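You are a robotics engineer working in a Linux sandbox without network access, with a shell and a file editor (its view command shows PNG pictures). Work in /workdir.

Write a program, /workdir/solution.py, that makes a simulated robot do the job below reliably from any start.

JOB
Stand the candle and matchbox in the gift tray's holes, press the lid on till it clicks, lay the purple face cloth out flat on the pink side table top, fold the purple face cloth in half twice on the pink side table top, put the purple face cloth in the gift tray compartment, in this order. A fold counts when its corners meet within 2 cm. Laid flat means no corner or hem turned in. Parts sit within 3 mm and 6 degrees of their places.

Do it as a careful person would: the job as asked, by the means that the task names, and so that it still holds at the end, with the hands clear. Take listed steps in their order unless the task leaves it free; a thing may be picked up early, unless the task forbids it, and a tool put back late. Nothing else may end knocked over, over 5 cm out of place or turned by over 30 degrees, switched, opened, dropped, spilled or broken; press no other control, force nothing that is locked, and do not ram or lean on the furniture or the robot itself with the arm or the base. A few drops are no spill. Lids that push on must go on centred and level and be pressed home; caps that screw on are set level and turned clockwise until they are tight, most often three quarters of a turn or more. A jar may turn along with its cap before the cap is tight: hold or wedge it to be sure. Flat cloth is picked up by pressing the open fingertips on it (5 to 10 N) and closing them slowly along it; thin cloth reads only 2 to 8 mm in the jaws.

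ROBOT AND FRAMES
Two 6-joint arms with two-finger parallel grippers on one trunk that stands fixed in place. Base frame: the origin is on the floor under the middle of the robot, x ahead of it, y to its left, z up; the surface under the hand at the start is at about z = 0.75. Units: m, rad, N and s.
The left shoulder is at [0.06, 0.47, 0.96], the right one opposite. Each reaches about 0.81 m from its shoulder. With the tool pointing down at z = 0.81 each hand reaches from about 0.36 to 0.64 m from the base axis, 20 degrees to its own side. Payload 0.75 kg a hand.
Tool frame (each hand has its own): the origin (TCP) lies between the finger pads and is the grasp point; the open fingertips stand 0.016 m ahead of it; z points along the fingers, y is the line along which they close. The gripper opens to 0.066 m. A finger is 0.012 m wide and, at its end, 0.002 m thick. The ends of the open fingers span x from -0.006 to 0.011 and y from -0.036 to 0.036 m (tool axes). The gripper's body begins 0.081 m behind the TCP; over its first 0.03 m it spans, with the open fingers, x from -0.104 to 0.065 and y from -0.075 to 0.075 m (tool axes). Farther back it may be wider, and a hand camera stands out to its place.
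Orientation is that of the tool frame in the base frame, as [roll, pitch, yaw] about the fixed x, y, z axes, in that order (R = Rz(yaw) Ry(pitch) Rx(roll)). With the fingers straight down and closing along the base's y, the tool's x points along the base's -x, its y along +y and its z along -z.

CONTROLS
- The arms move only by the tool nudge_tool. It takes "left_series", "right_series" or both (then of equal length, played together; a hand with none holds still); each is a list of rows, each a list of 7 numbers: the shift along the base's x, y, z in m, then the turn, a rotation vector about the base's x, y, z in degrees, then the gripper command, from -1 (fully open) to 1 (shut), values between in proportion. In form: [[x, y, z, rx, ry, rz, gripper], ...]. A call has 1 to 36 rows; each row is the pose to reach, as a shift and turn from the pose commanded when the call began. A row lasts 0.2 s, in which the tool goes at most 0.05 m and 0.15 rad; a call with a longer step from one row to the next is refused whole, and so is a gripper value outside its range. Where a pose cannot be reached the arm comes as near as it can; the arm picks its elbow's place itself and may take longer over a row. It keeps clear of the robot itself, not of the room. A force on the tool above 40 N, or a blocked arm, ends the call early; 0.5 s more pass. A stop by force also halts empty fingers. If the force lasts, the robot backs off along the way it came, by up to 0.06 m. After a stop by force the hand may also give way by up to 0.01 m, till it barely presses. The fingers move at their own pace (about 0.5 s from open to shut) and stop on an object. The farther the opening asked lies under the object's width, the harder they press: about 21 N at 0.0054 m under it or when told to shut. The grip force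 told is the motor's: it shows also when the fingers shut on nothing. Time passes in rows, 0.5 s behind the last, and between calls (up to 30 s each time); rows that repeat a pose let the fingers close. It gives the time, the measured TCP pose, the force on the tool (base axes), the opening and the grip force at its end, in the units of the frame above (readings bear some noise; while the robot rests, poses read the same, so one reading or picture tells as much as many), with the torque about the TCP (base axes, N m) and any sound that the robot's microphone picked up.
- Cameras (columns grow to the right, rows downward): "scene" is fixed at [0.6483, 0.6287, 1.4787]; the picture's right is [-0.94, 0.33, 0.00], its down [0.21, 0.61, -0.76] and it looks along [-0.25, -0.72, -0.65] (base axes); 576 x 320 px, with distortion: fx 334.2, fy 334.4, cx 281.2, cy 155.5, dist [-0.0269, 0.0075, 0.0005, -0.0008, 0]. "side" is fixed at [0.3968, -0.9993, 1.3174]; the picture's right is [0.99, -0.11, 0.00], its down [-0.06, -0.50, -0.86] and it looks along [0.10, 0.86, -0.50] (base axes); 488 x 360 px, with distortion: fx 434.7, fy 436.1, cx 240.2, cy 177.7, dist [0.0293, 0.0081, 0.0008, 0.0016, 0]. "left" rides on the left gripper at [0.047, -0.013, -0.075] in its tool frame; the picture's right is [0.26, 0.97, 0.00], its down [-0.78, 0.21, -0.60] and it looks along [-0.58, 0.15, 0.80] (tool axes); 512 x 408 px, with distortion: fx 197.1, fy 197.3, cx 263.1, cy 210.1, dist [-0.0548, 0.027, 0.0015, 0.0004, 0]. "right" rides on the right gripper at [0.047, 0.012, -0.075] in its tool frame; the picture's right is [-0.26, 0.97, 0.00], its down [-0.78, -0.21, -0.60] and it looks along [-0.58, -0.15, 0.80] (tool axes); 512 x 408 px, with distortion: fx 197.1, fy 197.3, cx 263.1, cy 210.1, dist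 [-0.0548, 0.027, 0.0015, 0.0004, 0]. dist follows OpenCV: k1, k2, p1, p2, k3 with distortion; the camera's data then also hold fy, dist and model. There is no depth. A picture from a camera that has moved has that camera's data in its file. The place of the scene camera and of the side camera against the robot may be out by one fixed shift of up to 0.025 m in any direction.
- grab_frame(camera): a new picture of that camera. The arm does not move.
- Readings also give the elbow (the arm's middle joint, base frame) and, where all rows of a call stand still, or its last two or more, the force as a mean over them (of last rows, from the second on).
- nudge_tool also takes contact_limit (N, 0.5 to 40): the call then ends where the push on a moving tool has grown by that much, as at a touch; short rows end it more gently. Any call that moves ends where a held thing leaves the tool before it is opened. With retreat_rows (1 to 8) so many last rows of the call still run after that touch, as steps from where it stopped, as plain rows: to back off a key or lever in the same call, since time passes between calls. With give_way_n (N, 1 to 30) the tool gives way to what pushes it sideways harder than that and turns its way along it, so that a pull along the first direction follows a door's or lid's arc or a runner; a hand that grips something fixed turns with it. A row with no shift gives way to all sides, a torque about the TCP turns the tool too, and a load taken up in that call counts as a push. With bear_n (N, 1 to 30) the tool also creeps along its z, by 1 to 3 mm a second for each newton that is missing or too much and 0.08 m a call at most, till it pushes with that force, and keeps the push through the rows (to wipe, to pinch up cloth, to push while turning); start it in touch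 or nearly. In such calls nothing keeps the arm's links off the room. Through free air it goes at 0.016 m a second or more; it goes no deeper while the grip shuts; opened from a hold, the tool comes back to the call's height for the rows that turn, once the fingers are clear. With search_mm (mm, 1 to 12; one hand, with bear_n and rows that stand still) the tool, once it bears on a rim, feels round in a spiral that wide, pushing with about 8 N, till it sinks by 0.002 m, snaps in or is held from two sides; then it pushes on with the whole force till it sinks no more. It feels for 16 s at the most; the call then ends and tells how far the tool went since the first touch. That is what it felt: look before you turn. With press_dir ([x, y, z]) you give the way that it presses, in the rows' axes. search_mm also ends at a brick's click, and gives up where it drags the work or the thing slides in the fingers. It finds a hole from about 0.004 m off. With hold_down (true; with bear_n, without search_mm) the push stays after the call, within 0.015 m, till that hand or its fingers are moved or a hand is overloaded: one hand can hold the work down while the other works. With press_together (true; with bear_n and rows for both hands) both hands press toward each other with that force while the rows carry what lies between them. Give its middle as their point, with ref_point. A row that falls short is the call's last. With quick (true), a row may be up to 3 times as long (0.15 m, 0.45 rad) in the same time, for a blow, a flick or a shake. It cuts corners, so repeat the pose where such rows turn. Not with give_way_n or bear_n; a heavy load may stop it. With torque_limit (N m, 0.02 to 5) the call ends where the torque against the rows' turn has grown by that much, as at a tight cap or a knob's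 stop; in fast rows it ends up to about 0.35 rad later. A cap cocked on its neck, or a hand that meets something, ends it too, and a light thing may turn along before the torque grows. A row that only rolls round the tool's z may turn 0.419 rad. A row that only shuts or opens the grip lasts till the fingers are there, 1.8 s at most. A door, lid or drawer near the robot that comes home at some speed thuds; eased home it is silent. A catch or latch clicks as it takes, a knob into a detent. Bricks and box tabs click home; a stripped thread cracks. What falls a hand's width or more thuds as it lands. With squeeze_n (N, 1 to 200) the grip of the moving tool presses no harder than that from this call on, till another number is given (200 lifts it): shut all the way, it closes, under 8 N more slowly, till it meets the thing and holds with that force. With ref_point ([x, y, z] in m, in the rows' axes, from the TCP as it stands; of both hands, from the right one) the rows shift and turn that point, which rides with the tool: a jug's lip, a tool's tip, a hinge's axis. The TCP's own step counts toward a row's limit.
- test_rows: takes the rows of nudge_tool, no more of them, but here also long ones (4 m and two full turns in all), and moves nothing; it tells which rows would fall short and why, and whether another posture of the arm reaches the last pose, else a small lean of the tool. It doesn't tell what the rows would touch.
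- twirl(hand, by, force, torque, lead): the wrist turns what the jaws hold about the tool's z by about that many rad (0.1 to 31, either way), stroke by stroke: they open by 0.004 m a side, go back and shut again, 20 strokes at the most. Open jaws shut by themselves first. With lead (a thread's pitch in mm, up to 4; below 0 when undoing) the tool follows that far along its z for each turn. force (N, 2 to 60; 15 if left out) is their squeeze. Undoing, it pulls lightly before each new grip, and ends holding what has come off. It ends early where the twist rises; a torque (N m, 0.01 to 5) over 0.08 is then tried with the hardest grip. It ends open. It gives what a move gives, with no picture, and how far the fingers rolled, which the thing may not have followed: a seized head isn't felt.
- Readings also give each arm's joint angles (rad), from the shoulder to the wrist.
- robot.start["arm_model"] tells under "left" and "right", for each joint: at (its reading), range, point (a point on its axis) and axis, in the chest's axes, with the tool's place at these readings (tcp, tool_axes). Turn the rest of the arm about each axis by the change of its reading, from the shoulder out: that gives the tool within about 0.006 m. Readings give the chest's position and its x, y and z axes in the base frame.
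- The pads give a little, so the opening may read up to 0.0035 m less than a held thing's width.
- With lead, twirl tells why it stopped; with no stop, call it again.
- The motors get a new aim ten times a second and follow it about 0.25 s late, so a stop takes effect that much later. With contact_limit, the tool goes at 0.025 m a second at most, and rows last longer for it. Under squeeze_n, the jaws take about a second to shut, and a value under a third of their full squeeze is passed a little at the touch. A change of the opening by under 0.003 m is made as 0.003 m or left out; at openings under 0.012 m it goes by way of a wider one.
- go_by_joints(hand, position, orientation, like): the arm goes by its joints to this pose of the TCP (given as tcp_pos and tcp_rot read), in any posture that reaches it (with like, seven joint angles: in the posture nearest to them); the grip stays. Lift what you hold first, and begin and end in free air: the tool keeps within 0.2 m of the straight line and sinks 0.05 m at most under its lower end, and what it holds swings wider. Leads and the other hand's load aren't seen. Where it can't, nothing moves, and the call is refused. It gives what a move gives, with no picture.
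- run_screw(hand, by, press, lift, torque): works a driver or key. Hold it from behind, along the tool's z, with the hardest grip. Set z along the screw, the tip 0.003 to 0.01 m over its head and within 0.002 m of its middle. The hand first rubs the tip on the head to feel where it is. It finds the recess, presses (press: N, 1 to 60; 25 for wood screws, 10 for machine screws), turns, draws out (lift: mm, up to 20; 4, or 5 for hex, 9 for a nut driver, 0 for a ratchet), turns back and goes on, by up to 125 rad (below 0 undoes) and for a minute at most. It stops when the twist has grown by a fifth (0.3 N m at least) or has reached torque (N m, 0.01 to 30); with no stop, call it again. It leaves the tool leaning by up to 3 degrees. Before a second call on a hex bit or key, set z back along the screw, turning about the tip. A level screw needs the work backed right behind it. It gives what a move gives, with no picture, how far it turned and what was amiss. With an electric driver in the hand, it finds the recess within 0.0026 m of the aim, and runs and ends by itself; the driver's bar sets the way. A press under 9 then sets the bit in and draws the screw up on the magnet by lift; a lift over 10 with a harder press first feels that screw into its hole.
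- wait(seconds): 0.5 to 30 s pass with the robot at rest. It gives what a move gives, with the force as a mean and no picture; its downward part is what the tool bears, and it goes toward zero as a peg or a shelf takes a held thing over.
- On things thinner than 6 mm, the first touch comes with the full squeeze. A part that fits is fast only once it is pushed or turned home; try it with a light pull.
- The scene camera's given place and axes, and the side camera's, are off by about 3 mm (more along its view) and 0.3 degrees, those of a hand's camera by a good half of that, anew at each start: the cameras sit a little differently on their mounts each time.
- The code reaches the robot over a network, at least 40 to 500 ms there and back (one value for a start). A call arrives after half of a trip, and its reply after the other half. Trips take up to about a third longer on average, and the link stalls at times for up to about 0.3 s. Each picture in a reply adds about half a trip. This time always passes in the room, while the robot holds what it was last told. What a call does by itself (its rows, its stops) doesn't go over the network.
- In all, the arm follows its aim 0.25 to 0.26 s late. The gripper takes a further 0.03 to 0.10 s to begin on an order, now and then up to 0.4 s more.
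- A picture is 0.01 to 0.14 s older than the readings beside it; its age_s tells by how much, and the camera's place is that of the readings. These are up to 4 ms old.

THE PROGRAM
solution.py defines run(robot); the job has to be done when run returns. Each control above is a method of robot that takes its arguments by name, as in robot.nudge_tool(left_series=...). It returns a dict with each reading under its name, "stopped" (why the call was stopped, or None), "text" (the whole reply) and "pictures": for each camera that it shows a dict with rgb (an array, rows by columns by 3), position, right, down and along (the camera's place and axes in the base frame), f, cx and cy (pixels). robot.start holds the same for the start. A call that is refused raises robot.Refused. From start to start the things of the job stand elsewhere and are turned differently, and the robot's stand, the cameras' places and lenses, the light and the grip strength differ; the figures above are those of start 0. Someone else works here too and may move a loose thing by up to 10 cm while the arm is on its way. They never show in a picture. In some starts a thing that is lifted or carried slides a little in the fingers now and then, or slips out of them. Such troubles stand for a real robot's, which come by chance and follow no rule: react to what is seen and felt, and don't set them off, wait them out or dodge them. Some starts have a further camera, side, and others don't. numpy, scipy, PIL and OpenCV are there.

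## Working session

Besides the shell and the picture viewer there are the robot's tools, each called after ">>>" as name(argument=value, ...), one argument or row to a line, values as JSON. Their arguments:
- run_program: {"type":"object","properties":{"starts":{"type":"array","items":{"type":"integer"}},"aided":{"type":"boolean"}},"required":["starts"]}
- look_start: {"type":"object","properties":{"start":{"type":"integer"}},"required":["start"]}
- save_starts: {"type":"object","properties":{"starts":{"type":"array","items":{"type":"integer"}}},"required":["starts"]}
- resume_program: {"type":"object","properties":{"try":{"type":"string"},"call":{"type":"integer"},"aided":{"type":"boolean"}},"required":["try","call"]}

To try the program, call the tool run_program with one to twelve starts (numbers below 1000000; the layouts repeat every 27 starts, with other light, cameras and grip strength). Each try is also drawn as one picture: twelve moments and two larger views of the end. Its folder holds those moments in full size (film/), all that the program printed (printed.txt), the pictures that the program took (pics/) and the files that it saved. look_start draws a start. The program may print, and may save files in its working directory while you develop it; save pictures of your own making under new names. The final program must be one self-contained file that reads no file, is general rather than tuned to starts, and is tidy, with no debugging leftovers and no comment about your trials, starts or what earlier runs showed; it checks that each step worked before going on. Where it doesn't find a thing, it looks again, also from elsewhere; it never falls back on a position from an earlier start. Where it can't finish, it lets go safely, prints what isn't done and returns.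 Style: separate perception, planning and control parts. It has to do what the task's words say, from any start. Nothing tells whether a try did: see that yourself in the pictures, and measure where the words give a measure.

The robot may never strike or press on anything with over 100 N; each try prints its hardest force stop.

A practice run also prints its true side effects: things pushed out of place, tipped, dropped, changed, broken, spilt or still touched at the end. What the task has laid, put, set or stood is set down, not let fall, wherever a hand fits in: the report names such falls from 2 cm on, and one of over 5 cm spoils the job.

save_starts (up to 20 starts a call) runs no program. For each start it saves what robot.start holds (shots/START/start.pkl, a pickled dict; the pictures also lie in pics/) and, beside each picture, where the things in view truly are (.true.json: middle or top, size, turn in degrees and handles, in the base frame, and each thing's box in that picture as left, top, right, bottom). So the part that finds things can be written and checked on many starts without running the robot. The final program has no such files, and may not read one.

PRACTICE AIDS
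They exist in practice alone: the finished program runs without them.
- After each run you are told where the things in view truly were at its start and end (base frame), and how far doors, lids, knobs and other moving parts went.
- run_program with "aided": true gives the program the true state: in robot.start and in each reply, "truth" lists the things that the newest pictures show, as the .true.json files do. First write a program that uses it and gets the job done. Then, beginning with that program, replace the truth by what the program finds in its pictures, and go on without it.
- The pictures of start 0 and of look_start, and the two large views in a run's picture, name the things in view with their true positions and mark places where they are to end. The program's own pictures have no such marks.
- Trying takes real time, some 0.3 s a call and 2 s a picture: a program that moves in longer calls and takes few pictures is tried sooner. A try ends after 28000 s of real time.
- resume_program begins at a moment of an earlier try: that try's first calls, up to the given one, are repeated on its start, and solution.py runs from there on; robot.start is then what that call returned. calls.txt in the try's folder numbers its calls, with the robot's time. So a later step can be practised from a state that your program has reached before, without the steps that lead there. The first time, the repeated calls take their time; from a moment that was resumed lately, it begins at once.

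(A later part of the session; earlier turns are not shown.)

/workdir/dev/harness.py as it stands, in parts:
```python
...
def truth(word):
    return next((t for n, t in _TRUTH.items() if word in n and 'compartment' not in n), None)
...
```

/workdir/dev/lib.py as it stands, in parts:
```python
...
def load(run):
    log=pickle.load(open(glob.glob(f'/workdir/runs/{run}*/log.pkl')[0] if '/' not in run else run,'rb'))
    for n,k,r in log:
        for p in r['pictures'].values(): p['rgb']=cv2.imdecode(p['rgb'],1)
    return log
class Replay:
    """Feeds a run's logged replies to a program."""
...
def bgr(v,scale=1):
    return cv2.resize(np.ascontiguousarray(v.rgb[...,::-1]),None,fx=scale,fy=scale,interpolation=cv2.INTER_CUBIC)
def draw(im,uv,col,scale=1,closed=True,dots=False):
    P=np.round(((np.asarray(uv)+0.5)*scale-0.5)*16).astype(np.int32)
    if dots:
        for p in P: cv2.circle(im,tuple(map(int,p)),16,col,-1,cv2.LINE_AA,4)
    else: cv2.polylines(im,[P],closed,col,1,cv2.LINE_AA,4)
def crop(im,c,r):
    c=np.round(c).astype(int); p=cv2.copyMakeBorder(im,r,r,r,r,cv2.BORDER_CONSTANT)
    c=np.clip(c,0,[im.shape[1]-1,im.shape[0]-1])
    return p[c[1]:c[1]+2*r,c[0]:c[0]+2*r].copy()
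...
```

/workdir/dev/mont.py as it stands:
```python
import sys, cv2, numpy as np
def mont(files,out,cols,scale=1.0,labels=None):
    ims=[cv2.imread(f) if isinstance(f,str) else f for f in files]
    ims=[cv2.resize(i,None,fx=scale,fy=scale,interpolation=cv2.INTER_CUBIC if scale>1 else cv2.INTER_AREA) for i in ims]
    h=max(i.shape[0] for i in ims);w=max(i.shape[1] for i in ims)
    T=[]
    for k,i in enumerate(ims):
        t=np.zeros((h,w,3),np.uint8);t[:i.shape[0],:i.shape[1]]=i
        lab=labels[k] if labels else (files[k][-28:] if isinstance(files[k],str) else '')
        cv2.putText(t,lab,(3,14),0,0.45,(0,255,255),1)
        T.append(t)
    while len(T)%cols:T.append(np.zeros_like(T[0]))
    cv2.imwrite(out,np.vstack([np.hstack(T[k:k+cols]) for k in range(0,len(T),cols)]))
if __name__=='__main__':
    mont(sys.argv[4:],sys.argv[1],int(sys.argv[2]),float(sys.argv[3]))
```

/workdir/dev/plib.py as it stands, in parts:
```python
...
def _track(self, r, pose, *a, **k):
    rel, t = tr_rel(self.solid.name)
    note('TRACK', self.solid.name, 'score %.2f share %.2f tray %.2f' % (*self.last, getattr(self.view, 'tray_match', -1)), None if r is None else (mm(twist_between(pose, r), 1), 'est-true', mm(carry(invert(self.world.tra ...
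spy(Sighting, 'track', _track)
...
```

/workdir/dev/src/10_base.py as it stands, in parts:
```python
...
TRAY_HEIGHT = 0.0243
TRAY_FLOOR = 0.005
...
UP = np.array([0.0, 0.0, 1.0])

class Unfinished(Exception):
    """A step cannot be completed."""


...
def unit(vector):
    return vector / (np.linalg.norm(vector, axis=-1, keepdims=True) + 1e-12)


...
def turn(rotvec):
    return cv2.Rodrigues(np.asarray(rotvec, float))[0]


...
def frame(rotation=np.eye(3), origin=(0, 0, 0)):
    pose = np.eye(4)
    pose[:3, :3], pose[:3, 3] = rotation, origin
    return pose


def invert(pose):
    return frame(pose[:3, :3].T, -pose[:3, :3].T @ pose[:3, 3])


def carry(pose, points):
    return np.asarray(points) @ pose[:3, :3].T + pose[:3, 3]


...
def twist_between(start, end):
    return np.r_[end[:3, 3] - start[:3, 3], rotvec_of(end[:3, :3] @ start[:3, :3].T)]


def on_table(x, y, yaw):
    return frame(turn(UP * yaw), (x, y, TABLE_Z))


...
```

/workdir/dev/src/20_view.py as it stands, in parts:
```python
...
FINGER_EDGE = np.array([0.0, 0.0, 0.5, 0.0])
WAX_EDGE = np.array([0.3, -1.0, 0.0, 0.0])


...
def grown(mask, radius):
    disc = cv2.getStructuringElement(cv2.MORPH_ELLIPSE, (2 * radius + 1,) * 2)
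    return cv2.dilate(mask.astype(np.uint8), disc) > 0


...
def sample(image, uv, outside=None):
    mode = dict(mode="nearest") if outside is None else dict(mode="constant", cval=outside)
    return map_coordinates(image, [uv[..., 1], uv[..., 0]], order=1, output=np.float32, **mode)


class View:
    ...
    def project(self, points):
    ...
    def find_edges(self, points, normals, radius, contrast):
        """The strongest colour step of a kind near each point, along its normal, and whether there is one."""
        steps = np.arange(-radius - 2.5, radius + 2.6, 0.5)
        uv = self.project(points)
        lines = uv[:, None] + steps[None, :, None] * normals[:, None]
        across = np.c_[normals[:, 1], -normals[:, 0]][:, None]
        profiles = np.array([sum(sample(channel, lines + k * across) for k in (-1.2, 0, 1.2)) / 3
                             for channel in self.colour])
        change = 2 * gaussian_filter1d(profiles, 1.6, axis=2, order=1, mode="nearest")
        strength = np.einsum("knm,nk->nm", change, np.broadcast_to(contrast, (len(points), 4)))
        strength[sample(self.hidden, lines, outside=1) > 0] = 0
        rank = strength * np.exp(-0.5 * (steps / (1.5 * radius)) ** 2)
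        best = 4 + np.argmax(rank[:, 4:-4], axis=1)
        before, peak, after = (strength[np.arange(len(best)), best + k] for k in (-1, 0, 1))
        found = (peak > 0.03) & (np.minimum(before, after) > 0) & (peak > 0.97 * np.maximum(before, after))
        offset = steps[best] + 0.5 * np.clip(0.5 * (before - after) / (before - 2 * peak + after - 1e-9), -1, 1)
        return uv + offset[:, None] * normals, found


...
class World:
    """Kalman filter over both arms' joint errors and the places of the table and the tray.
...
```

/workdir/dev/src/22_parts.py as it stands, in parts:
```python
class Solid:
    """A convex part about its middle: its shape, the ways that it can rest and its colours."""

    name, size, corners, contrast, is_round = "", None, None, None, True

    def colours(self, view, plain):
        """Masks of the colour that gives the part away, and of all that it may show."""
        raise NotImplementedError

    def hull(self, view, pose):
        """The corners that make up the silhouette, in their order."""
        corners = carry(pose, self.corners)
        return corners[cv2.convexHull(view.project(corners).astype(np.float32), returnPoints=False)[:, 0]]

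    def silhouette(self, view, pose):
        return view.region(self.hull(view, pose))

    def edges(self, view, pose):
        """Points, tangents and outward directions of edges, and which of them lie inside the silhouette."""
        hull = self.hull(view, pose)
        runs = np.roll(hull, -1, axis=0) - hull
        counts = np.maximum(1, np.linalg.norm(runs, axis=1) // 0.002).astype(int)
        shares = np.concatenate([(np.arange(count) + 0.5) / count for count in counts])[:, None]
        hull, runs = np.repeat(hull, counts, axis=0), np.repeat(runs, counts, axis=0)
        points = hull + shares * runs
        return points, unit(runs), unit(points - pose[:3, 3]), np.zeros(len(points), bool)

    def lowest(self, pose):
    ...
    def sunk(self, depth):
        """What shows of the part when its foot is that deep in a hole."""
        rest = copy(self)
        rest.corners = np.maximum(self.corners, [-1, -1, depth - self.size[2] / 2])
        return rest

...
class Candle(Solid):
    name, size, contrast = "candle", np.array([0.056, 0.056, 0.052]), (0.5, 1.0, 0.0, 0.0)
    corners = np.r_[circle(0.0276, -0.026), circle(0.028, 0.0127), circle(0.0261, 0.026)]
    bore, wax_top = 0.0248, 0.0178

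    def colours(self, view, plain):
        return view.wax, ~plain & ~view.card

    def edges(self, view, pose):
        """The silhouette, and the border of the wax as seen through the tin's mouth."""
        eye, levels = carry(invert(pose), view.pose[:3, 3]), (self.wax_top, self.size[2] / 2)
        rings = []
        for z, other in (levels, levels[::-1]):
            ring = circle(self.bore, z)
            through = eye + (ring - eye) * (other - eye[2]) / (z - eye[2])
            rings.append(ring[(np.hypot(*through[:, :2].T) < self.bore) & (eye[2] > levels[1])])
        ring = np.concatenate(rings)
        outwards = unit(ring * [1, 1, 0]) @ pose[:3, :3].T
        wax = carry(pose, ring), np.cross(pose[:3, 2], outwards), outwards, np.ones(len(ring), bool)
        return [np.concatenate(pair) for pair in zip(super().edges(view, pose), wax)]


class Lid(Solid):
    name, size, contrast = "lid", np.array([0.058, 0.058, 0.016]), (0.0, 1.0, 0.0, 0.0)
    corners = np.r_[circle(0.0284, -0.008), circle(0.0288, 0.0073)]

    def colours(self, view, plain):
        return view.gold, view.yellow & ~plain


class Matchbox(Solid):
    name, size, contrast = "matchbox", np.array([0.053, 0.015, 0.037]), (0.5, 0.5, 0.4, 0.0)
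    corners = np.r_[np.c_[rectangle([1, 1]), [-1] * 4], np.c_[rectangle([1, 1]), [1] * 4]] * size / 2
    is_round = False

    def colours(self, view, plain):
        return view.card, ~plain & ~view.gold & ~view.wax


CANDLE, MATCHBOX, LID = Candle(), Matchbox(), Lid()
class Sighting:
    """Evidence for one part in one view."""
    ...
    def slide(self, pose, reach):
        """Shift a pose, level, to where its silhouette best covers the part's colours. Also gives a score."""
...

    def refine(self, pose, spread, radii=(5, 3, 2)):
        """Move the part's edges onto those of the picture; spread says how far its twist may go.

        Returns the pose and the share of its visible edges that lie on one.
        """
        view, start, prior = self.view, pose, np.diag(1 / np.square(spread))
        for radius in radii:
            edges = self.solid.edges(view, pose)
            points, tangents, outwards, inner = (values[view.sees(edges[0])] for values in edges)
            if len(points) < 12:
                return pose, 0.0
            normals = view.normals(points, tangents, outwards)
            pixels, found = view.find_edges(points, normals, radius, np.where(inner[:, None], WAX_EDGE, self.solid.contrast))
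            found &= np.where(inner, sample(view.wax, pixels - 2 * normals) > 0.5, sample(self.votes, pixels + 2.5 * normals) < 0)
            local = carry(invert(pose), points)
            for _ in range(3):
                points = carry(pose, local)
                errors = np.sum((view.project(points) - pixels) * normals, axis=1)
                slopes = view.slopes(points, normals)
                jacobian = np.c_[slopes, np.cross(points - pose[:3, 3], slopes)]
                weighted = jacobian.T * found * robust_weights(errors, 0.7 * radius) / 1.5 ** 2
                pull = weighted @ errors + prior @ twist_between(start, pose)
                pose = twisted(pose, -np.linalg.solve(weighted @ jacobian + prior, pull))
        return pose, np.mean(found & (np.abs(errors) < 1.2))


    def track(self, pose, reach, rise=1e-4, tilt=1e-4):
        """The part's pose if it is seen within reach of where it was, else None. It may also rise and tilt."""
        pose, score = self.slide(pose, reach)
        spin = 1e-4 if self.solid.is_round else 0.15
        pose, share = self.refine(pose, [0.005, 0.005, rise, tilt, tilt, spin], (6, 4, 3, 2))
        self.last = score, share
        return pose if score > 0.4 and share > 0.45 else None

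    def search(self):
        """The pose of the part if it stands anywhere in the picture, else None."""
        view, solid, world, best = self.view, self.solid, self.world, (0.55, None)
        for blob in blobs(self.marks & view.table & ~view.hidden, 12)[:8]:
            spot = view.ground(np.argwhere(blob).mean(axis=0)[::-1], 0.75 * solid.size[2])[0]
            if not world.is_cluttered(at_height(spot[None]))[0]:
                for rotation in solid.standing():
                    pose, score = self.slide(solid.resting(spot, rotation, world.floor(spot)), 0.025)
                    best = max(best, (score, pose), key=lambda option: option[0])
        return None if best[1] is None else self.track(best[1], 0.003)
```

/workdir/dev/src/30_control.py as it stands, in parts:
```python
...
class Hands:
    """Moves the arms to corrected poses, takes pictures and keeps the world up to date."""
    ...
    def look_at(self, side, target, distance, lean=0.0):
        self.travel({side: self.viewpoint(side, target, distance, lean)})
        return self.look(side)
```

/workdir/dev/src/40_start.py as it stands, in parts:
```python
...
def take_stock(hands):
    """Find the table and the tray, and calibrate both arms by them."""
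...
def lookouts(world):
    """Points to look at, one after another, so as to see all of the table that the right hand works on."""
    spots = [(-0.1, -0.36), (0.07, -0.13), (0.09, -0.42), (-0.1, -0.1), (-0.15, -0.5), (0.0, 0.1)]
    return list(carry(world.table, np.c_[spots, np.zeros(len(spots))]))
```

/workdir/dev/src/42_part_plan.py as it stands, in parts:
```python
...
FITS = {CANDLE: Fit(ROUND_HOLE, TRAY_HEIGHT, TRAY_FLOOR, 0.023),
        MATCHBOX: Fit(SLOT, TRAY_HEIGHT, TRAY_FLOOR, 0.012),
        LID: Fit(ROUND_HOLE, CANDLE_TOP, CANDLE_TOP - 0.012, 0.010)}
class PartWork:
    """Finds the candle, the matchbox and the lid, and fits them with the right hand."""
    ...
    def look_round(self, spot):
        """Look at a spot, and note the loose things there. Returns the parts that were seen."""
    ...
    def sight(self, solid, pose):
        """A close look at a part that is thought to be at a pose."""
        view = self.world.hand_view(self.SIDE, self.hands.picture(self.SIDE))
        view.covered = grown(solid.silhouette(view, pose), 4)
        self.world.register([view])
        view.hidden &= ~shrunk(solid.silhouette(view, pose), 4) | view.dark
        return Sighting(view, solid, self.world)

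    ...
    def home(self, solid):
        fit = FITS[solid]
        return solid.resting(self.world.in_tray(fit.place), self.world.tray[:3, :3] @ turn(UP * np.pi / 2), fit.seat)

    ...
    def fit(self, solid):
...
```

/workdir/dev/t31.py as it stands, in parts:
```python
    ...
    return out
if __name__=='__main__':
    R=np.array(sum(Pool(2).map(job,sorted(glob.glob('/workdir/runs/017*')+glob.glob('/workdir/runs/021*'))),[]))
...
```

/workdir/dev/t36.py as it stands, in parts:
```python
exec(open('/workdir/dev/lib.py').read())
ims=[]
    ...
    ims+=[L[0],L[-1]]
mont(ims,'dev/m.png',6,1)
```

```bash
cd /workdir && cp -r dev/src dev/src_024 && python3 - <<'EOF'
import re
p='dev/src/22_parts.py'; s=open(p).read()
s=s.replace('''    name, size, corners, contrast, is_round = "", None, None, None, True
''','''    name, size, corners, is_round = "", None, None, True
    contrast = inner_contrast = (0.0, 0.0, 0.0, 0.0)
''')
s=s.replace('''    def edges(self, view, pose):
        """Points, tangents and outward directions of edges, and which of them lie inside the silhouette."""
        hull = self.hull(view, pose)
''','''    def inner_edges(self, eye):
        """Points on the border of the telling colour inside the silhouette, with their outward directions."""
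        return np.zeros((2, 0, 3))

    def edges(self, view, pose):
        """Points, tangents and outward directions of edges, and which of them lie inside the silhouette."""
        hull = self.hull(view, pose)
''')
s=s.replace('''        return points, unit(runs), unit(points - pose[:3, 3]), np.zeros(len(points), bool)
''','''        inner, outwards = self.inner_edges(carry(invert(pose), view.pose[:3, 3]))
        return (np.r_[points, carry(pose, inner)], np.r_[unit(runs), np.cross(UP, outwards) @ pose[:3, :3].T],
                np.r_[unit(points - pose[:3, 3]), outwards @ pose[:3, :3].T], np.arange(len(points) + len(inner)) >= len(points))
''')
s=s.replace('''    name, size, contrast = "candle", np.array([0.056, 0.056, 0.052]), (0.5, 1.0, 0.0, 0.0)
''','''    name, size = "candle", np.array([0.056, 0.056, 0.052])
    contrast, inner_contrast = (0.5, 1.0, 0.0, 0.0), (0.3, -1.0, 0.0, 0.0)
''')
s=s.replace('''    def edges(self, view, pose):
        """The silhouette, and the border of the wax as seen through the tin's mouth."""
        eye, levels = carry(invert(pose), view.pose[:3, 3]), (self.wax_top, self.size[2] / 2)
        rings = []
''','''    def inner_edges(self, eye):
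        """The border of the wax as seen through the tin's mouth."""
        levels, rings = (self.wax_top, self.size[2] / 2), []
''')
s=s.replace('''        outwards = unit(ring * [1, 1, 0]) @ pose[:3, :3].T
        wax = carry(pose, ring), np.cross(pose[:3, 2], outwards), outwards, np.ones(len(ring), bool)
        return [np.concatenate(pair) for pair in zip(super().edges(view, pose), wax)]
''','''        return ring, unit(ring * [1, 1, 0])
''')
s=s.replace('''    name, size, contrast = "matchbox", np.array([0.053, 0.015, 0.037]), (0.5, 0.5, 0.4, 0.0)
''','''    name, size, is_round = "matchbox", np.array([0.053, 0.015, 0.037]), False
    contrast, inner_contrast = (0.5, 0.5, 0.4, 0.0), (0.0, 0.0, 1.0, 0.0)
''').replace('''    is_round = False

    def colours(self, view, plain):
        return view.card, ~plain & ~view.gold & ~view.wax
''','''
    def colours(self, view, plain):
        return view.card, ~plain & ~view.gold & ~view.wax

    def inner_edges(self, eye):
        """Where the dark top meets the pale end that faces the eye."""
        out = np.array([np.sign(eye[0]), 0, 0])
        across = np.linspace(-0.8, 0.8, 10 * int(abs(eye[0]) > 0.7 * self.size[0]))
        return (out + UP + np.outer(across, [0, 1, 0])) * self.size / 2, np.tile(out, (len(across), 1))
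''')
s=s.replace('''    def refine(self, pose, spread, radii=(5, 3, 2)):
        """Move the part's edges onto those of the picture; spread says how far its twist may go.
''','''    def refine(self, pose, spread, radii, axes=np.eye(3)):
        """Move the part's edges onto those of the picture; spread says how far it may shift along and turn about some axes.
''')
s=s.replace('''        view, start, prior = self.view, pose, np.diag(1 / np.square(spread))
''','''        view, solid, start, stiffness = self.view, self.solid, pose, np.kron(np.eye(2), axes) / spread
        prior = stiffness @ stiffness.T
''')
s=s.replace("edges = self.solid.edges(view, pose)\n","edges = solid.edges(view, pose)\n")
s=s.replace('''            pixels, found = view.find_edges(points, normals, radius, np.where(inner[:, None], WAX_EDGE, self.solid.contrast))
            found &= np.where(inner, sample(view.wax, pixels - 2 * normals) > 0.5, sample(self.votes, pixels + 2.5 * normals) < 0)
''','''            contrast = np.where(inner[:, None], solid.inner_contrast, solid.contrast)
            pixels, found = view.find_edges(points, normals, radius, contrast)
            found &= np.where(inner, sample(self.marks, pixels - 2 * normals) > 0.5, sample(self.votes, pixels + 2.5 * normals) < 0)
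''')
s=s.replace('''np.abs(errors) < 1.2))


    def track(self, pose, reach, rise=1e-4, tilt=1e-4):
        """The part's pose if it is seen within reach of where it was, else None. It may also rise and tilt."""
        pose, score = self.slide(pose, reach)
        spin = 1e-4 if self.solid.is_round else 0.15
        pose, share = self.refine(pose, [0.005, 0.005, rise, tilt, tilt, spin], (6, 4, 3, 2))
        self.last = score, share
        return pose if score > 0.4 and share > 0.45 else None
''','''np.abs(errors) < 1.2))

    def track(self, pose, reach, least=0.45):
        """The part's pose if it stands within reach of where it did, else None."""
        pose, score = self.slide(pose, reach)
        spin = 1e-4 if self.solid.is_round else 0.15
        pose, share = self.refine(pose, [0.005, 0.005, 1e-4, 1e-4, 1e-4, spin], (6, 4, 3, 2))
        return pose if score > 0.4 and share > least else None

    def in_jaws(self, pose, tool):
        """The pose of a held part, which can only have slid and swung between the pads."""
        spread = [0.003, 0.0003, 0.003, 0.005, 0.06, 0.005]
        best, share = self.refine(pose, spread, (3, 2), tool[:3, :3])
        for x, z, swing in product((-0.004, 0, 0.004), (0, 0.004, 0.008), (-0.2, 0, 0.2)) if share < 0.7 else []:
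            moved = tool @ frame(turn([0, swing, 0]), (x, 0, z)) @ invert(tool) @ pose
            other, other_share = self.refine(moved, spread, (6, 3, 2), tool[:3, :3])
            if other_share > share + 0.15:
                best, share = other, other_share - 0.15
        return best
''')
open(p,'w').write(s)
p='dev/src/20_view.py'; s=open(p).read()
s=s.replace('WAX_EDGE = np.array([0.3, -1.0, 0.0, 0.0])\n','')
open(p,'w').write(s)
EOF
cat > dev/t37.py <<'EOF'
"""in-hand fits on replays (old control flow), from the grasp-time hold"""
exec(open('/workdir/dev/lib.py').read())
new_track=Sighting.track; ims=[]
def track(self,pose,reach,*a): return new_track(self,pose,reach)
Sighting.track=track
def check(self,solid):
    tool=self.world.tool('right'); s=self.sight(solid,tool@self.held); t0=time.time()
    p,share=s.refine(tool@self.held,[0.003,0.0003,0.003,0.005,0.06,0.005],(3,2),tool[:3,:3]); q=s.in_jaws(tool@self.held,tool)
    print(solid.name,'share %.2f'%share,twist_between(self.held,invert(tool)@p)*1e3,twist_between(self.held,invert(tool)@q)*1e3,'%.1fs'%(time.time()-t0))
    if solid.name==sys.argv[1]:
        im=bgr(s.view,2); draw(im,s.view.project(solid.edges(s.view,tool@self.held)[0]),(0,255,0),2,dots=True); draw(im,s.view.project(solid.edges(s.view,q)[0]),(0,0,255),2,dots=True); ims.append(crop(im,2*s.view.project(q[:3,3]),150))
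    return True
PartWork.check_hold=check
def is_seated(self,solid):
    shown = solid.sunk(0 if solid is LID else TRAY_HEIGHT - TRAY_FLOOR)
    view = self.hands.look_at(self.SIDE, self.home(solid)[:3, 3], 0.22, lean=0.3)
    s=Sighting(view,shown,self.world); p,score=s.slide(self.home(solid),0.008); q,share=s.refine(self.home(solid),[0.005,0.005,0.003,1e-4,1e-4,0.1],(6,4,3,2)); r,sh2=s.refine(p,[0.005,0.005,1e-4,1e-4,1e-4,0.1],(6,4,3,2))
    print('  seated',solid.name,'%.2f %.2f %.2f'%(score,share,sh2),*[twist_between(self.home(solid),x)[[0,1,2,5]]*1e3 for x in (p,q,r)])
    return True
PartWork.is_seated=is_seated
for run in sys.argv[2:]:
    print(run); log=load(run); rp=Replay(log); w=World(rp.start); hands=Hands(rp,w)
    try:
        take_stock(hands); pw=PartWork(hands)
        for spot in lookouts(w)[:2]: pw.look_round(spot)
        for so in FITS: pw.fit(so)
    except Replay.End as e: print(repr(e))
mont(ims[:12],'dev/m.png',4,1)
EOF
python3 dev/t37.py matchbox 024_start1/ 024_start9 024_start22 024_start18 2>&1 | tail -60; ls runs | tail -12
```

```text
024_start1/
Traceback (most recent call last):
  File "/workdir/dev/t37.py", line 22, in <module>
    print(run); log=load(run); rp=Replay(log); w=World(rp.start); hands=Hands(rp,w)
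                    ~~~~^^^^^
  File "<string>", line 7, in load
FileNotFoundError: [Errno 2] No such file or directory: '024_start1/'
021_start51
022_start1
022_start22
022_start9
023_start1
023_start18
023_start22
023_start9
024_start1
024_start18
024_start22
024_start9
```

```bash
cd /workdir && python3 dev/t37.py matchbox runs/024_start1/log.pkl 024_start9 024_start22 024_start18 2>&1 | tail -60
```

```text
runs/024_start1/log.pkl
candle share 0.49 [ 0.89 -0.31 -0.42  0.51 -5.5  -0.25] [ 0.89 -0.31 -0.42  0.51 -5.5  -0.25] 0.3s
End('26 nudge_tool')
024_start9
candle share 0.52 [ 1.82  0.23  0.96  1.85 -5.35 -0.12] [ 1.82  0.23  0.96  1.85 -5.35 -0.12] 0.4s
End('25 nudge_tool')
024_start22
candle share 0.57 [ 1.38  0.14 -0.13  0.84  0.85 -0.11] [ 1.38  0.14 -0.13  0.84  0.85 -0.11] 0.4s
candle share 0.58 [ 1.01  0.14 -0.77  1.38  3.78 -0.21] [ 1.01  0.14 -0.77  1.38  3.78 -0.21] 0.4s
End('33 nudge_tool')
024_start18
candle share 0.43 [ 1.36 -0.36 -0.74  0.53  6.74 -0.3 ] [ 1.36 -0.36 -0.74  0.53  6.74 -0.3 ] 0.3s
candle share 0.42 [ 1.3  -0.04  0.65  0.42 -0.45 -0.25] [ 1.3  -0.04  0.65  0.42 -0.45 -0.25] 0.4s
  seated candle 0.68 0.36 0.37 [-0.96 -0.2   0.    0.  ] [-0.5  -0.37  3.11  1.3 ] [0.98 0.8  0.01 9.79]
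End('44 grab_frame')
Traceback (most recent call last):
  File "/workdir/dev/t37.py", line 28, in <module>
    mont(ims[:12],'dev/m.png',4,1)
    ~~~~^^^^^^^^^^^^^^^^^^^^^^^^^^
  File "/workdir/dev/mont.py", line 5, in mont
    h=max(i.shape[0] for i in ims);w=max(i.shape[1] for i in ims)
ValueError: max() iterable argument is empty
```

View /workdir/dev/m.png

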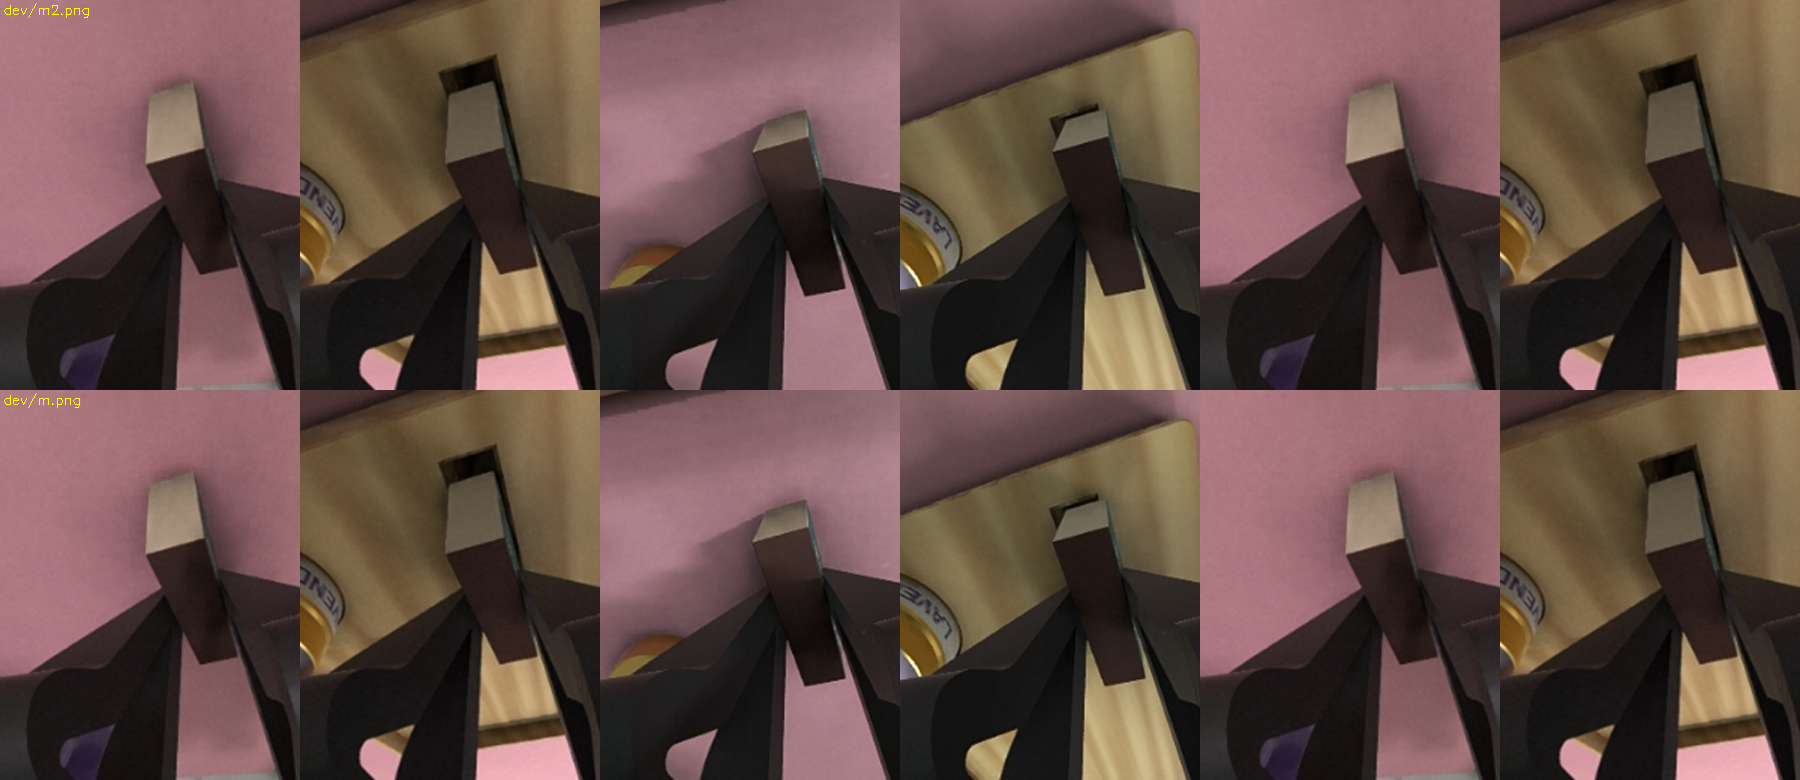

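```bash
cd /workdir && cat > dev/t37.py <<'EOF'
"""in-hand fits on replays (old control flow), from the grasp-time hold"""
exec(open('/workdir/dev/lib.py').read())
O={'__name__':'__main__'}
for f in sorted(glob.glob('/workdir/dev/src_024/*.py')): exec(open(f).read(),O)
NEW={s.name:s for s in FITS}; ims=[]; PW=O['PartWork']; S0=O['Sighting']; last={}
oi=S0.__init__
def init(self,view,solid,world): oi(self,view,solid,world); last['view']=view
S0.__init__=init
op=PW.pick_up
def pick(self,solid):
    r=op(self,solid); self.first=self.held; return r
PW.pick_up=pick
oc=PW.check_hold
def check(self,old):
    r=oc(self,old); solid=NEW[old.name]; held=self.first
    tool=self.world.tool('right'); s=Sighting(last['view'],solid,self.world); t0=time.time()
    p,share=s.refine(tool@held,[0.003,0.0003,0.003,0.005,0.06,0.005],(3,2),tool[:3,:3]); q=s.in_jaws(tool@held,tool)
    wrong=[tool@frame(turn([0,a,0]),(x,0,z))@held for x,z,a in ((0,0.004,0),(0.004,0.002,0),(0,0.002,0.15),(-0.003,-0.003,-0.15))]
    print(solid.name,'share %.2f'%share,(twist_between(held,invert(tool)@q)*1e3)[[0,2,4]].round(1),'from wrong',*[(twist_between(held,invert(tool)@s.in_jaws(x,tool))*1e3)[[0,2,4]].round(0) for x in wrong])
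    if solid.name==sys.argv[1]:
        im=bgr(s.view,2); draw(im,s.view.project(solid.edges(s.view,tool@held)[0]),(0,255,0),2,dots=True); draw(im,s.view.project(solid.edges(s.view,q)[0]),(0,0,255),2,dots=True); ims.append(crop(im,2*s.view.project(q[:3,3]),200))
    return r
PW.check_hold=check
os_=PW.is_seated
def is_seated(self,old):
    r0=os_(self,old); solid=NEW[old.name]; home=self.home(old)
    shown = solid.sunk(0 if solid is LID else TRAY_HEIGHT - TRAY_FLOOR)
    s=Sighting(last['view'],shown,self.world); p,score=s.slide(home,0.008); q,share=s.refine(home,[0.005,0.005,0.003,1e-4,1e-4,0.1],(6,4,3,2)); r,sh2=s.refine(p,[0.005,0.005,1e-4,1e-4,1e-4,0.1],(6,4,3,2))
    print('  seated',solid.name,'%.2f %.2f %.2f'%(score,share,sh2),*[(twist_between(home,x)[[0,1,2,5]]*1e3).round(1) for x in (p,q,r)])
    return r0
PW.is_seated=is_seated
for run in sys.argv[2:]:
    print(run); log=load(run); rp=Replay(log); w=O['World'](rp.start); hands=O['Hands'](rp,w)
    try:
        O['take_stock'](hands); pw=PW(hands)
        for spot in O['lookouts'](w)[:2]: pw.look_round(spot)
        for so in O['FITS']: pw.fit(so)
    except (Replay.End,O['Unfinished']) as e: print(repr(e))
mont(ims[:8],'dev/m.png',4,1)
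EOF
python3 dev/t37.py candle runs/024_start1/log.pkl 024_start9 024_start22 024_start18 2>&1 | tail -60
```

```text
runs/024_start1/log.pkl
candle share 0.48 [  0.2   0.1 -10.8] from wrong [  0.   0. -15.] [  0.   0. -15.] [  0.   0. -12.] [ -0.   0. -18.]
candle share 0.46 [ 0.9 -0.6 -3.2] from wrong [ -0.   1. -16.] [ 1. -1. -2.] [ -0.   1. -17.] [ -0.   0. -17.]
  seated candle 0.65 0.35 0.35 [-1.7 -1.3  0.   0. ] [-0.7 -0.6  3.6  3.3] [1.2 0.8 0.  5.9]
matchbox share 0.32 [   1.9    8.5 -163.4] from wrong [   1.   12. -165.] [   1.   11. -165.] [  2.   4. 144.] [-1.  4. 55.]
matchbox share 0.41 [   2.4   10.1 -148.1] from wrong [   2.   14. -152.] [   3.    8. -145.] [   2.   11. -144.] [  -0.    7. -347.]
  seated matchbox 0.88 0.48 0.47 [-0.6 -1.3  0.   0. ] [-1.8 -2.4  1.7  3.1] [-1.1 -2.2  0.   4.5]
lid share 0.82 [ -0.2   0.3 -13. ] from wrong [ -0.   0. -13.] [ -0.   1. -23.] [ -0.   1. -31.] [ -0.   1. -58.]
lid share 0.67 [-0.3  0.4 -2.4] from wrong [-0.  1. -8.] [-0.  0. -9.] [ -0.   1. -28.] [-0.  0. 19.]
  seated lid 0.94 0.79 0.84 [ 0.2 -1.   0.   0. ] [-0.3 -0.7 -0.6 -5. ] [-0.5 -0.8 -0.   0.3]
024_start9
candle share 0.62 [ 0.8 -0.8 12.8] from wrong [ 1. -1. 13.] [ 1. -1. 13.] [ 1. -1. 12.] [ 1. -1. 13.]
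candle share 0.57 [ 0.8 -0.8 12.2] from wrong [ 1. -1. 25.] [ 1. -1. 16.] [ 1. -1. 23.] [ 1. -1. 13.]
  seated candle 0.69 0.41 0.35 [-0.8 -1.2  0.   0. ] [-0.4 -1.1  3.  -0.5] [ 1.4 -0.6  0.  -0.1]
matchbox share 0.41 [   2.6    8.1 -190.9] from wrong [   3.    8. -191.] [   2.   11. -194.] [ 1.  2. 81.] [ 1.  4. 81.]
matchbox share 0.60 [ 1.6 -2.4 46.4] from wrong [ 1.  2. 59.] [ 2. -2. 46.] [ 1. -2. 45.] [ 1. -2. 47.]
  seated matchbox 0.91 0.50 0.48 [-0.9 -0.3  0.   0. ] [-2.4 -1.9  2.8  1.9] [-1.4 -1.4  0.   5.8]
lid share 0.69 [ -0.3   0.8 -18.6] from wrong [ -0.   1. -30.] [ -0.   1. -22.] [ -0.   1. -45.] [ -1.   2. -95.]
lid share 0.65 [-0.3  0.6 -5.9] from wrong [-1.  1.  4.] [-1.  1. 10.] [-1.  0. 49.] [-1.  1. 27.]
  seated lid 0.93 0.90 0.91 [ 0. -0.  0.  0.] [-0.   0.1 -0.5  8. ] [-0.2 -0.1 -0.   6.4]
024_start22
candle share 0.63 [ 0.9 -0.8 14.3] from wrong [ 1. -1. 14.] [ 1. -1. 14.] [ 1. -1. 14.] [ 1. -1. 12.]
candle share 0.58 [ 0.7 -0.6 10.4] from wrong [ 1. -1. 10.] [ 1. -1. 11.] [ 1. -1. 10.] [ 1. -1. 11.]
  seated candle 0.66 0.38 0.38 [-4.5 -1.9  0.   0. ] [-1.1 -1.1  3.8  2.4] [  1.   -0.4   0.  -14.2]
Unfinished('the candle was not found standing on the table')
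024_start18
candle share 0.47 [ 0.6 -0.  -8.7] from wrong [ 0.  0. -8.] [  0.   0. -16.] [ 0. -0. 39.] [ 1. -0. -7.]
candle share 0.44 [ 0.8 -0.5 -5.9] from wrong [ 1. -0. -5.] [ 2. -2. 19.] [ 2. -2. 18.] [ 1. -1. -3.]
  seated candle 0.68 0.36 0.37 [-1.  -0.2  0.   0. ] [-0.5 -0.4  3.1  1.3] [1.  0.8 0.  9.8]
matchbox share 0.32 [  2.3   6.3 129.4] from wrong [  2.  12. 166.] [  2.  10. 153.] [  2.   8. 136.] [ 3. -4. 62.]
matchbox share 0.33 [-0.5  1.7 -2. ] from wrong [ -1.   3. -19.] [   7.   14. -168.] [  9.   9. 360.] [ 2. -2. 37.]
  seated matchbox 0.81 0.45 0.37 [ 3.8 -1.9  0.   0. ] [ 1.6 -5.3  3.3  3.2] [ 2.9 -3.8  0.   1.3]
Unfinished('the matchbox was not found standing on the table')
```

View /workdir/dev/m.png

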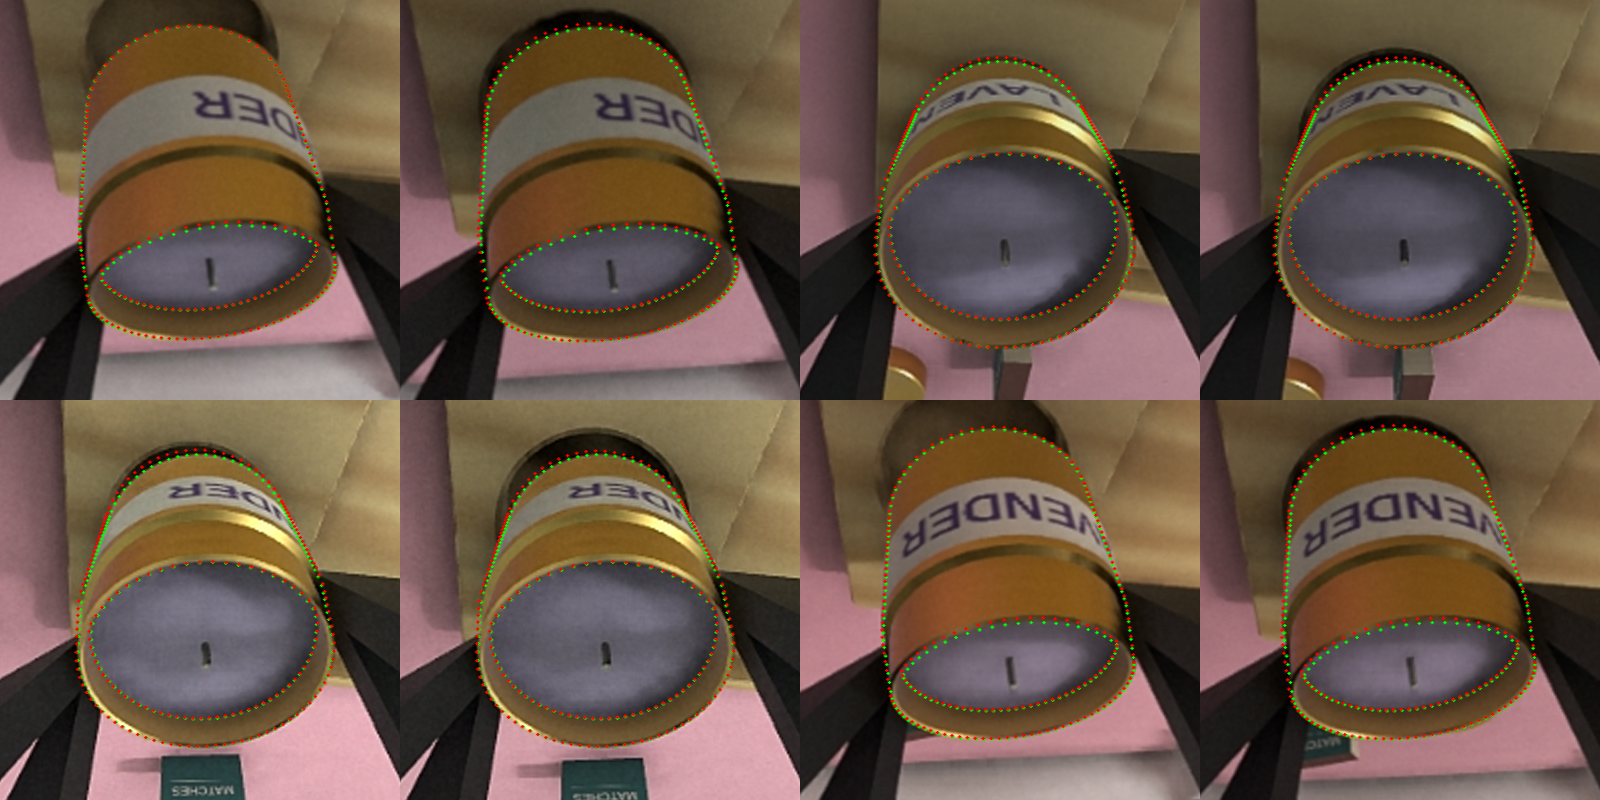

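```bash
cd /workdir && python3 dev/t37.py matchbox runs/024_start1/log.pkl 024_start9 024_start18 023_start22 2>&1 | grep matchbox | cut -c1-60
```

```text
matchbox share 0.32 [   1.9    8.5 -163.4] from wrong [   1.
matchbox share 0.41 [   2.4   10.1 -148.1] from wrong [   2.
  seated matchbox 0.88 0.48 0.47 [-0.6 -1.3  0.   0. ] [-1.8
matchbox share 0.41 [   2.6    8.1 -190.9] from wrong [   3.
matchbox share 0.60 [ 1.6 -2.4 46.4] from wrong [ 1.  2. 59.
  seated matchbox 0.91 0.50 0.48 [-0.9 -0.3  0.   0. ] [-2.4
matchbox share 0.32 [  2.3   6.3 129.4] from wrong [  2.  12
matchbox share 0.33 [-0.5  1.7 -2. ] from wrong [ -1.   3. -
  seated matchbox 0.81 0.45 0.37 [ 3.8 -1.9  0.   0. ] [ 1.6
Unfinished('the matchbox was not found standing on the table
```

View /workdir/dev/m.png

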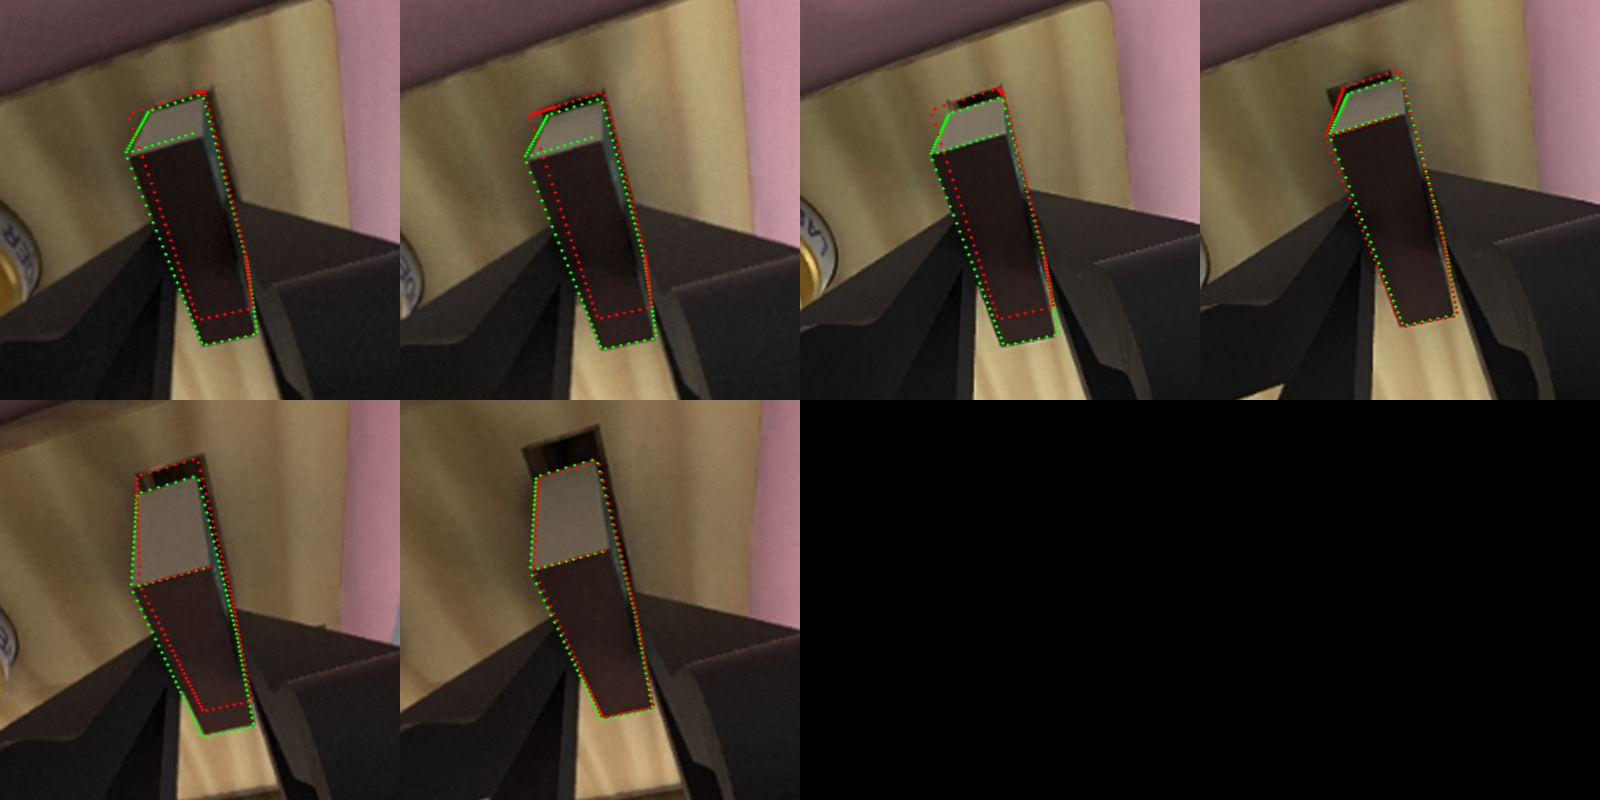

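```bash
cd /workdir && python3 - <<'EOF'
p='dev/src/22_parts.py'; s=open(p).read()
s=s.replace('''    contrast = inner_contrast = (0.0, 0.0, 0.0, 0.0)
''','''    contrast = inner_contrast = None
''')
s=s.replace('''    contrast, inner_contrast = (0.5, 0.5, 0.4, 0.0), (0.0, 0.0, 1.0, 0.0)
''','')
s=s.replace('''    name, size, contrast = "lid", np.array([0.058, 0.058, 0.016]), (0.0, 1.0, 0.0, 0.0)
''','''    name, size = "lid", np.array([0.058, 0.058, 0.016])
    contrast = inner_contrast = (0.0, 1.0, 0.0, 0.0)
''')
s=s.replace('''            contrast = np.where(inner[:, None], solid.inner_contrast, solid.contrast)
            pixels, found = view.find_edges(points, normals, radius, contrast)
            found &= np.where(inner, sample(self.marks, pixels - 2 * normals) > 0.5, sample(self.votes, pixels + 2.5 * normals) < 0)
''','''            contrast = solid.contrast and np.where(inner[:, None], solid.inner_contrast, solid.contrast)
            pixels, found = view.find_edges(points, normals, radius, contrast)
            if solid.contrast:
                found &= np.where(inner, sample(self.marks, pixels - 2 * normals) > 0.5,
                                  sample(self.votes, pixels + 2.5 * normals) < 0)
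''')
s=s.replace('''        counts = np.maximum(1, np.linalg.norm(runs, axis=1) // 0.002).astype(int)
''','''        counts = np.maximum(1, np.linalg.norm(view.project(hull + runs) - view.project(hull), axis=1) // 2.5).astype(int)
''')
s=s.replace("across = np.linspace(-0.8, 0.8, 10 * int(abs(eye[0]) > 0.7 * self.size[0]))","across = np.linspace(-0.8, 0.8, 16 * int(abs(eye[0]) > 0.6 * self.size[0]))")
open(p,'w').write(s)
p='dev/src/20_view.py'; s=open(p).read()
s=s.replace('''        """The strongest colour step of a kind near each point, along its normal, and whether there is one."""''','''        """The strongest colour step near each point, along its normal, and whether there is one.

        Only steps of the given contrast count, or with None any.
        """''')
s=s.replace('''        strength = np.einsum("knm,nk->nm", change, np.broadcast_to(contrast, (len(points), 4)))
''','''        if contrast is None:
            strength = np.linalg.norm(change[:3] * [[[1]], [[1]], [[0.4]]], axis=0)
        else:
            strength = np.einsum("knm,nk->nm", change, np.broadcast_to(contrast, (len(points), 4)))
''')
open(p,'w').write(s)
s=open('dev/t37.py').read()
s=s.replace("tool=self.world.tool('right'); s=Sighting(last['view'],solid,self.world)","tool=self.world.tool('right'); v=copy(last['view']); v.__class__=View; v.hidden=v.hidden&~(grown(solid.silhouette(v,tool@held),12)&(solid is MATCHBOX)); s=Sighting(v,solid,self.world)")
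s=s.replace("s=Sighting(last['view'],shown","v=copy(last['view']); v.__class__=View; s=Sighting(v,shown")
s=s.replace("for run in sys.argv[2:]:",'''ot=S0.track
def track(self,pose,reach,*a):
    r=ot(self,pose,reach,*a)
    if not a and self.solid.name=='matchbox' and r is not None:
        v=copy(self.view); v.__class__=View; s=Sighting(v,MATCHBOX,self.world); p,sc=s.slide(pose,reach); q,sh=s.refine(p,[0.005,0.005,1e-4,1e-4,1e-4,0.15],(6,4,3,2))
        t=rp.truth[next(n for n in rp.truth if 'matchbox' in n)]; y=rp.truth[next(n for n in rp.truth if 'gift tray' in n and 'compartment' not in n)]
        rel=carry(invert(on_table(*y['centre'][:2],np.radians(y['yaw']+90))),np.array(t['centre']))
        print('    table matchbox %.2f %.2f'%(sc,sh),*[((carry(invert(self.world.tray),x[:3,3])-rel)[:2]*1e3).round(1) for x in (r,q)],round(twist_between(r,q)[5]*1e3))
    return r
S0.track=track
for run in sys.argv[2:]:''')
open('dev/t37.py','w').write(s)
EOF
python3 dev/t37.py matchbox runs/024_start1/log.pkl 024_start9 024_start18 2>&1 | grep -E "matchbox|Error|line"
```

```text
    table matchbox 0.85 0.78 [ 0.  -0.7] [ 0.4 -0.7] 21
    table matchbox 0.85 0.80 [ 0.2 -0.2] [ 0.4 -0.1] 19
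    table matchbox 0.80 0.96 [1.3 0.5] [0.6 0.6] 26
    table matchbox 0.90 0.90 [ 1.2 -0.9] [ 1.9 -0.3] 4
    table matchbox 0.91 0.98 [ 2.1 -0.7] [ 2.6 -0.2] 4
    table matchbox 0.80 0.91 [ 2.2 -0.7] [ 2.9 -0.2] -1
    table matchbox 0.52 0.94 [ 1.9 -0.5] [ 2.7 -0. ] -1
matchbox share 0.86 [-0.8  0.6 14.6] from wrong [-1.  1.  5.] [-1.  1. 17.] [ 0. -0. 41.] [-1.  1. 15.]
matchbox share 0.84 [-0.7  0.5 19.3] from wrong [-1.  1. 19.] [-1.  0. 22.] [-0.  0. 32.] [-1.  1. 20.]
  seated matchbox 0.88 0.80 0.82 [-0.6 -1.3  0.   0. ] [-1.1 -1.   1.7  0.7] [-0.3 -0.6  0.   0.8]
    table matchbox 0.73 0.80 [-0.  -0.7] [ 0.5 -0.5] -6
    table matchbox 0.76 1.00 [ 0.1 -0.1] [ 0.5 -0. ] 9
    table matchbox 0.68 0.98 [-0.5 -1.2] [-0.  -0.6] 2
    table matchbox 0.78 1.00 [ 0.  -0.6] [ 0.4 -0.4] -5
    table matchbox 0.77 0.90 [ 0.7 -0.1] [ 1. -0.] -5
    table matchbox 0.54 0.58 [0.7 0.5] [ 1.2 -1.1] -74
    table matchbox 0.43 0.67 [1.3 0.6] [ 1.7 -0.6] -51
matchbox share 0.81 [ 0.3 -0.7 15.2] from wrong [ 0. -1. 15.] [ 0. -1. 15.] [ 0. -1. 18.] [ 0. -1. 16.]
matchbox share 0.75 [ 0.2 -0.6 13.5] from wrong [ 0. -1. 13.] [ 0. -0. 12.] [ 0. -1. 16.] [ 0. -0. 13.]
  seated matchbox 0.91 0.79 0.83 [-0.9 -0.3  0.   0. ] [-1.6 -1.1  2.7  7. ] [-0.4 -0.2  0.   9.3]
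    table matchbox 0.79 0.96 [-0.6  0.8] [ 0.5 -0.7] 17
    table matchbox 0.77 0.96 [-0.6  0.6] [ 0.4 -0.7] 7
    table matchbox 0.77 0.97 [-1.6 -0.5] [-1.6 -0.3] 5
    table matchbox 0.81 1.00 [-0.1  0.9] [0.3 0.1] 1
    table matchbox 0.77 0.79 [0.8 0.4] [ 0.9 -0. ] 9
    table matchbox 0.68 0.81 [0.8 0.2] [ 0.8 -0.2] 2
    table matchbox 0.53 0.85 [ 0.9 -0.1] [ 1.5 -0. ] 30
matchbox share 0.85 [0.  0.9 9.1] from wrong [-0.  1.  9.] [ 0.  1. 13.] [ 0.  1. 11.] [-0.  1.  8.]
matchbox share 0.88 [-0.   1.   9.4] from wrong [-0.  1.  9.] [-0.  1.  9.] [-0.  1.  9.] [-0.  1.  8.]
  seated matchbox 0.81 0.67 0.68 [ 3.8 -1.9  0.   0. ] [ 2.5 -5.2  2.4  2.7] [ 3.6 -4.9  0.  11.3]
    table matchbox 0.57 0.35 [-59.4 460.4] [-60.6 466.3] -1
    table matchbox 0.59 0.42 [ -7.  385.2] [ -4.7 382.3] -39
    table matchbox 0.61 0.37 [ -2.2 378.4] [ -0.  375.5] -5
    table matchbox 0.62 0.37 [ -3.2 377.8] [ -0.8 374.8] 13
    table matchbox 0.60 0.38 [ -3.9 377.5] [ -2. 375.] 2
Unfinished('the matchbox was not found standing on the table')
```

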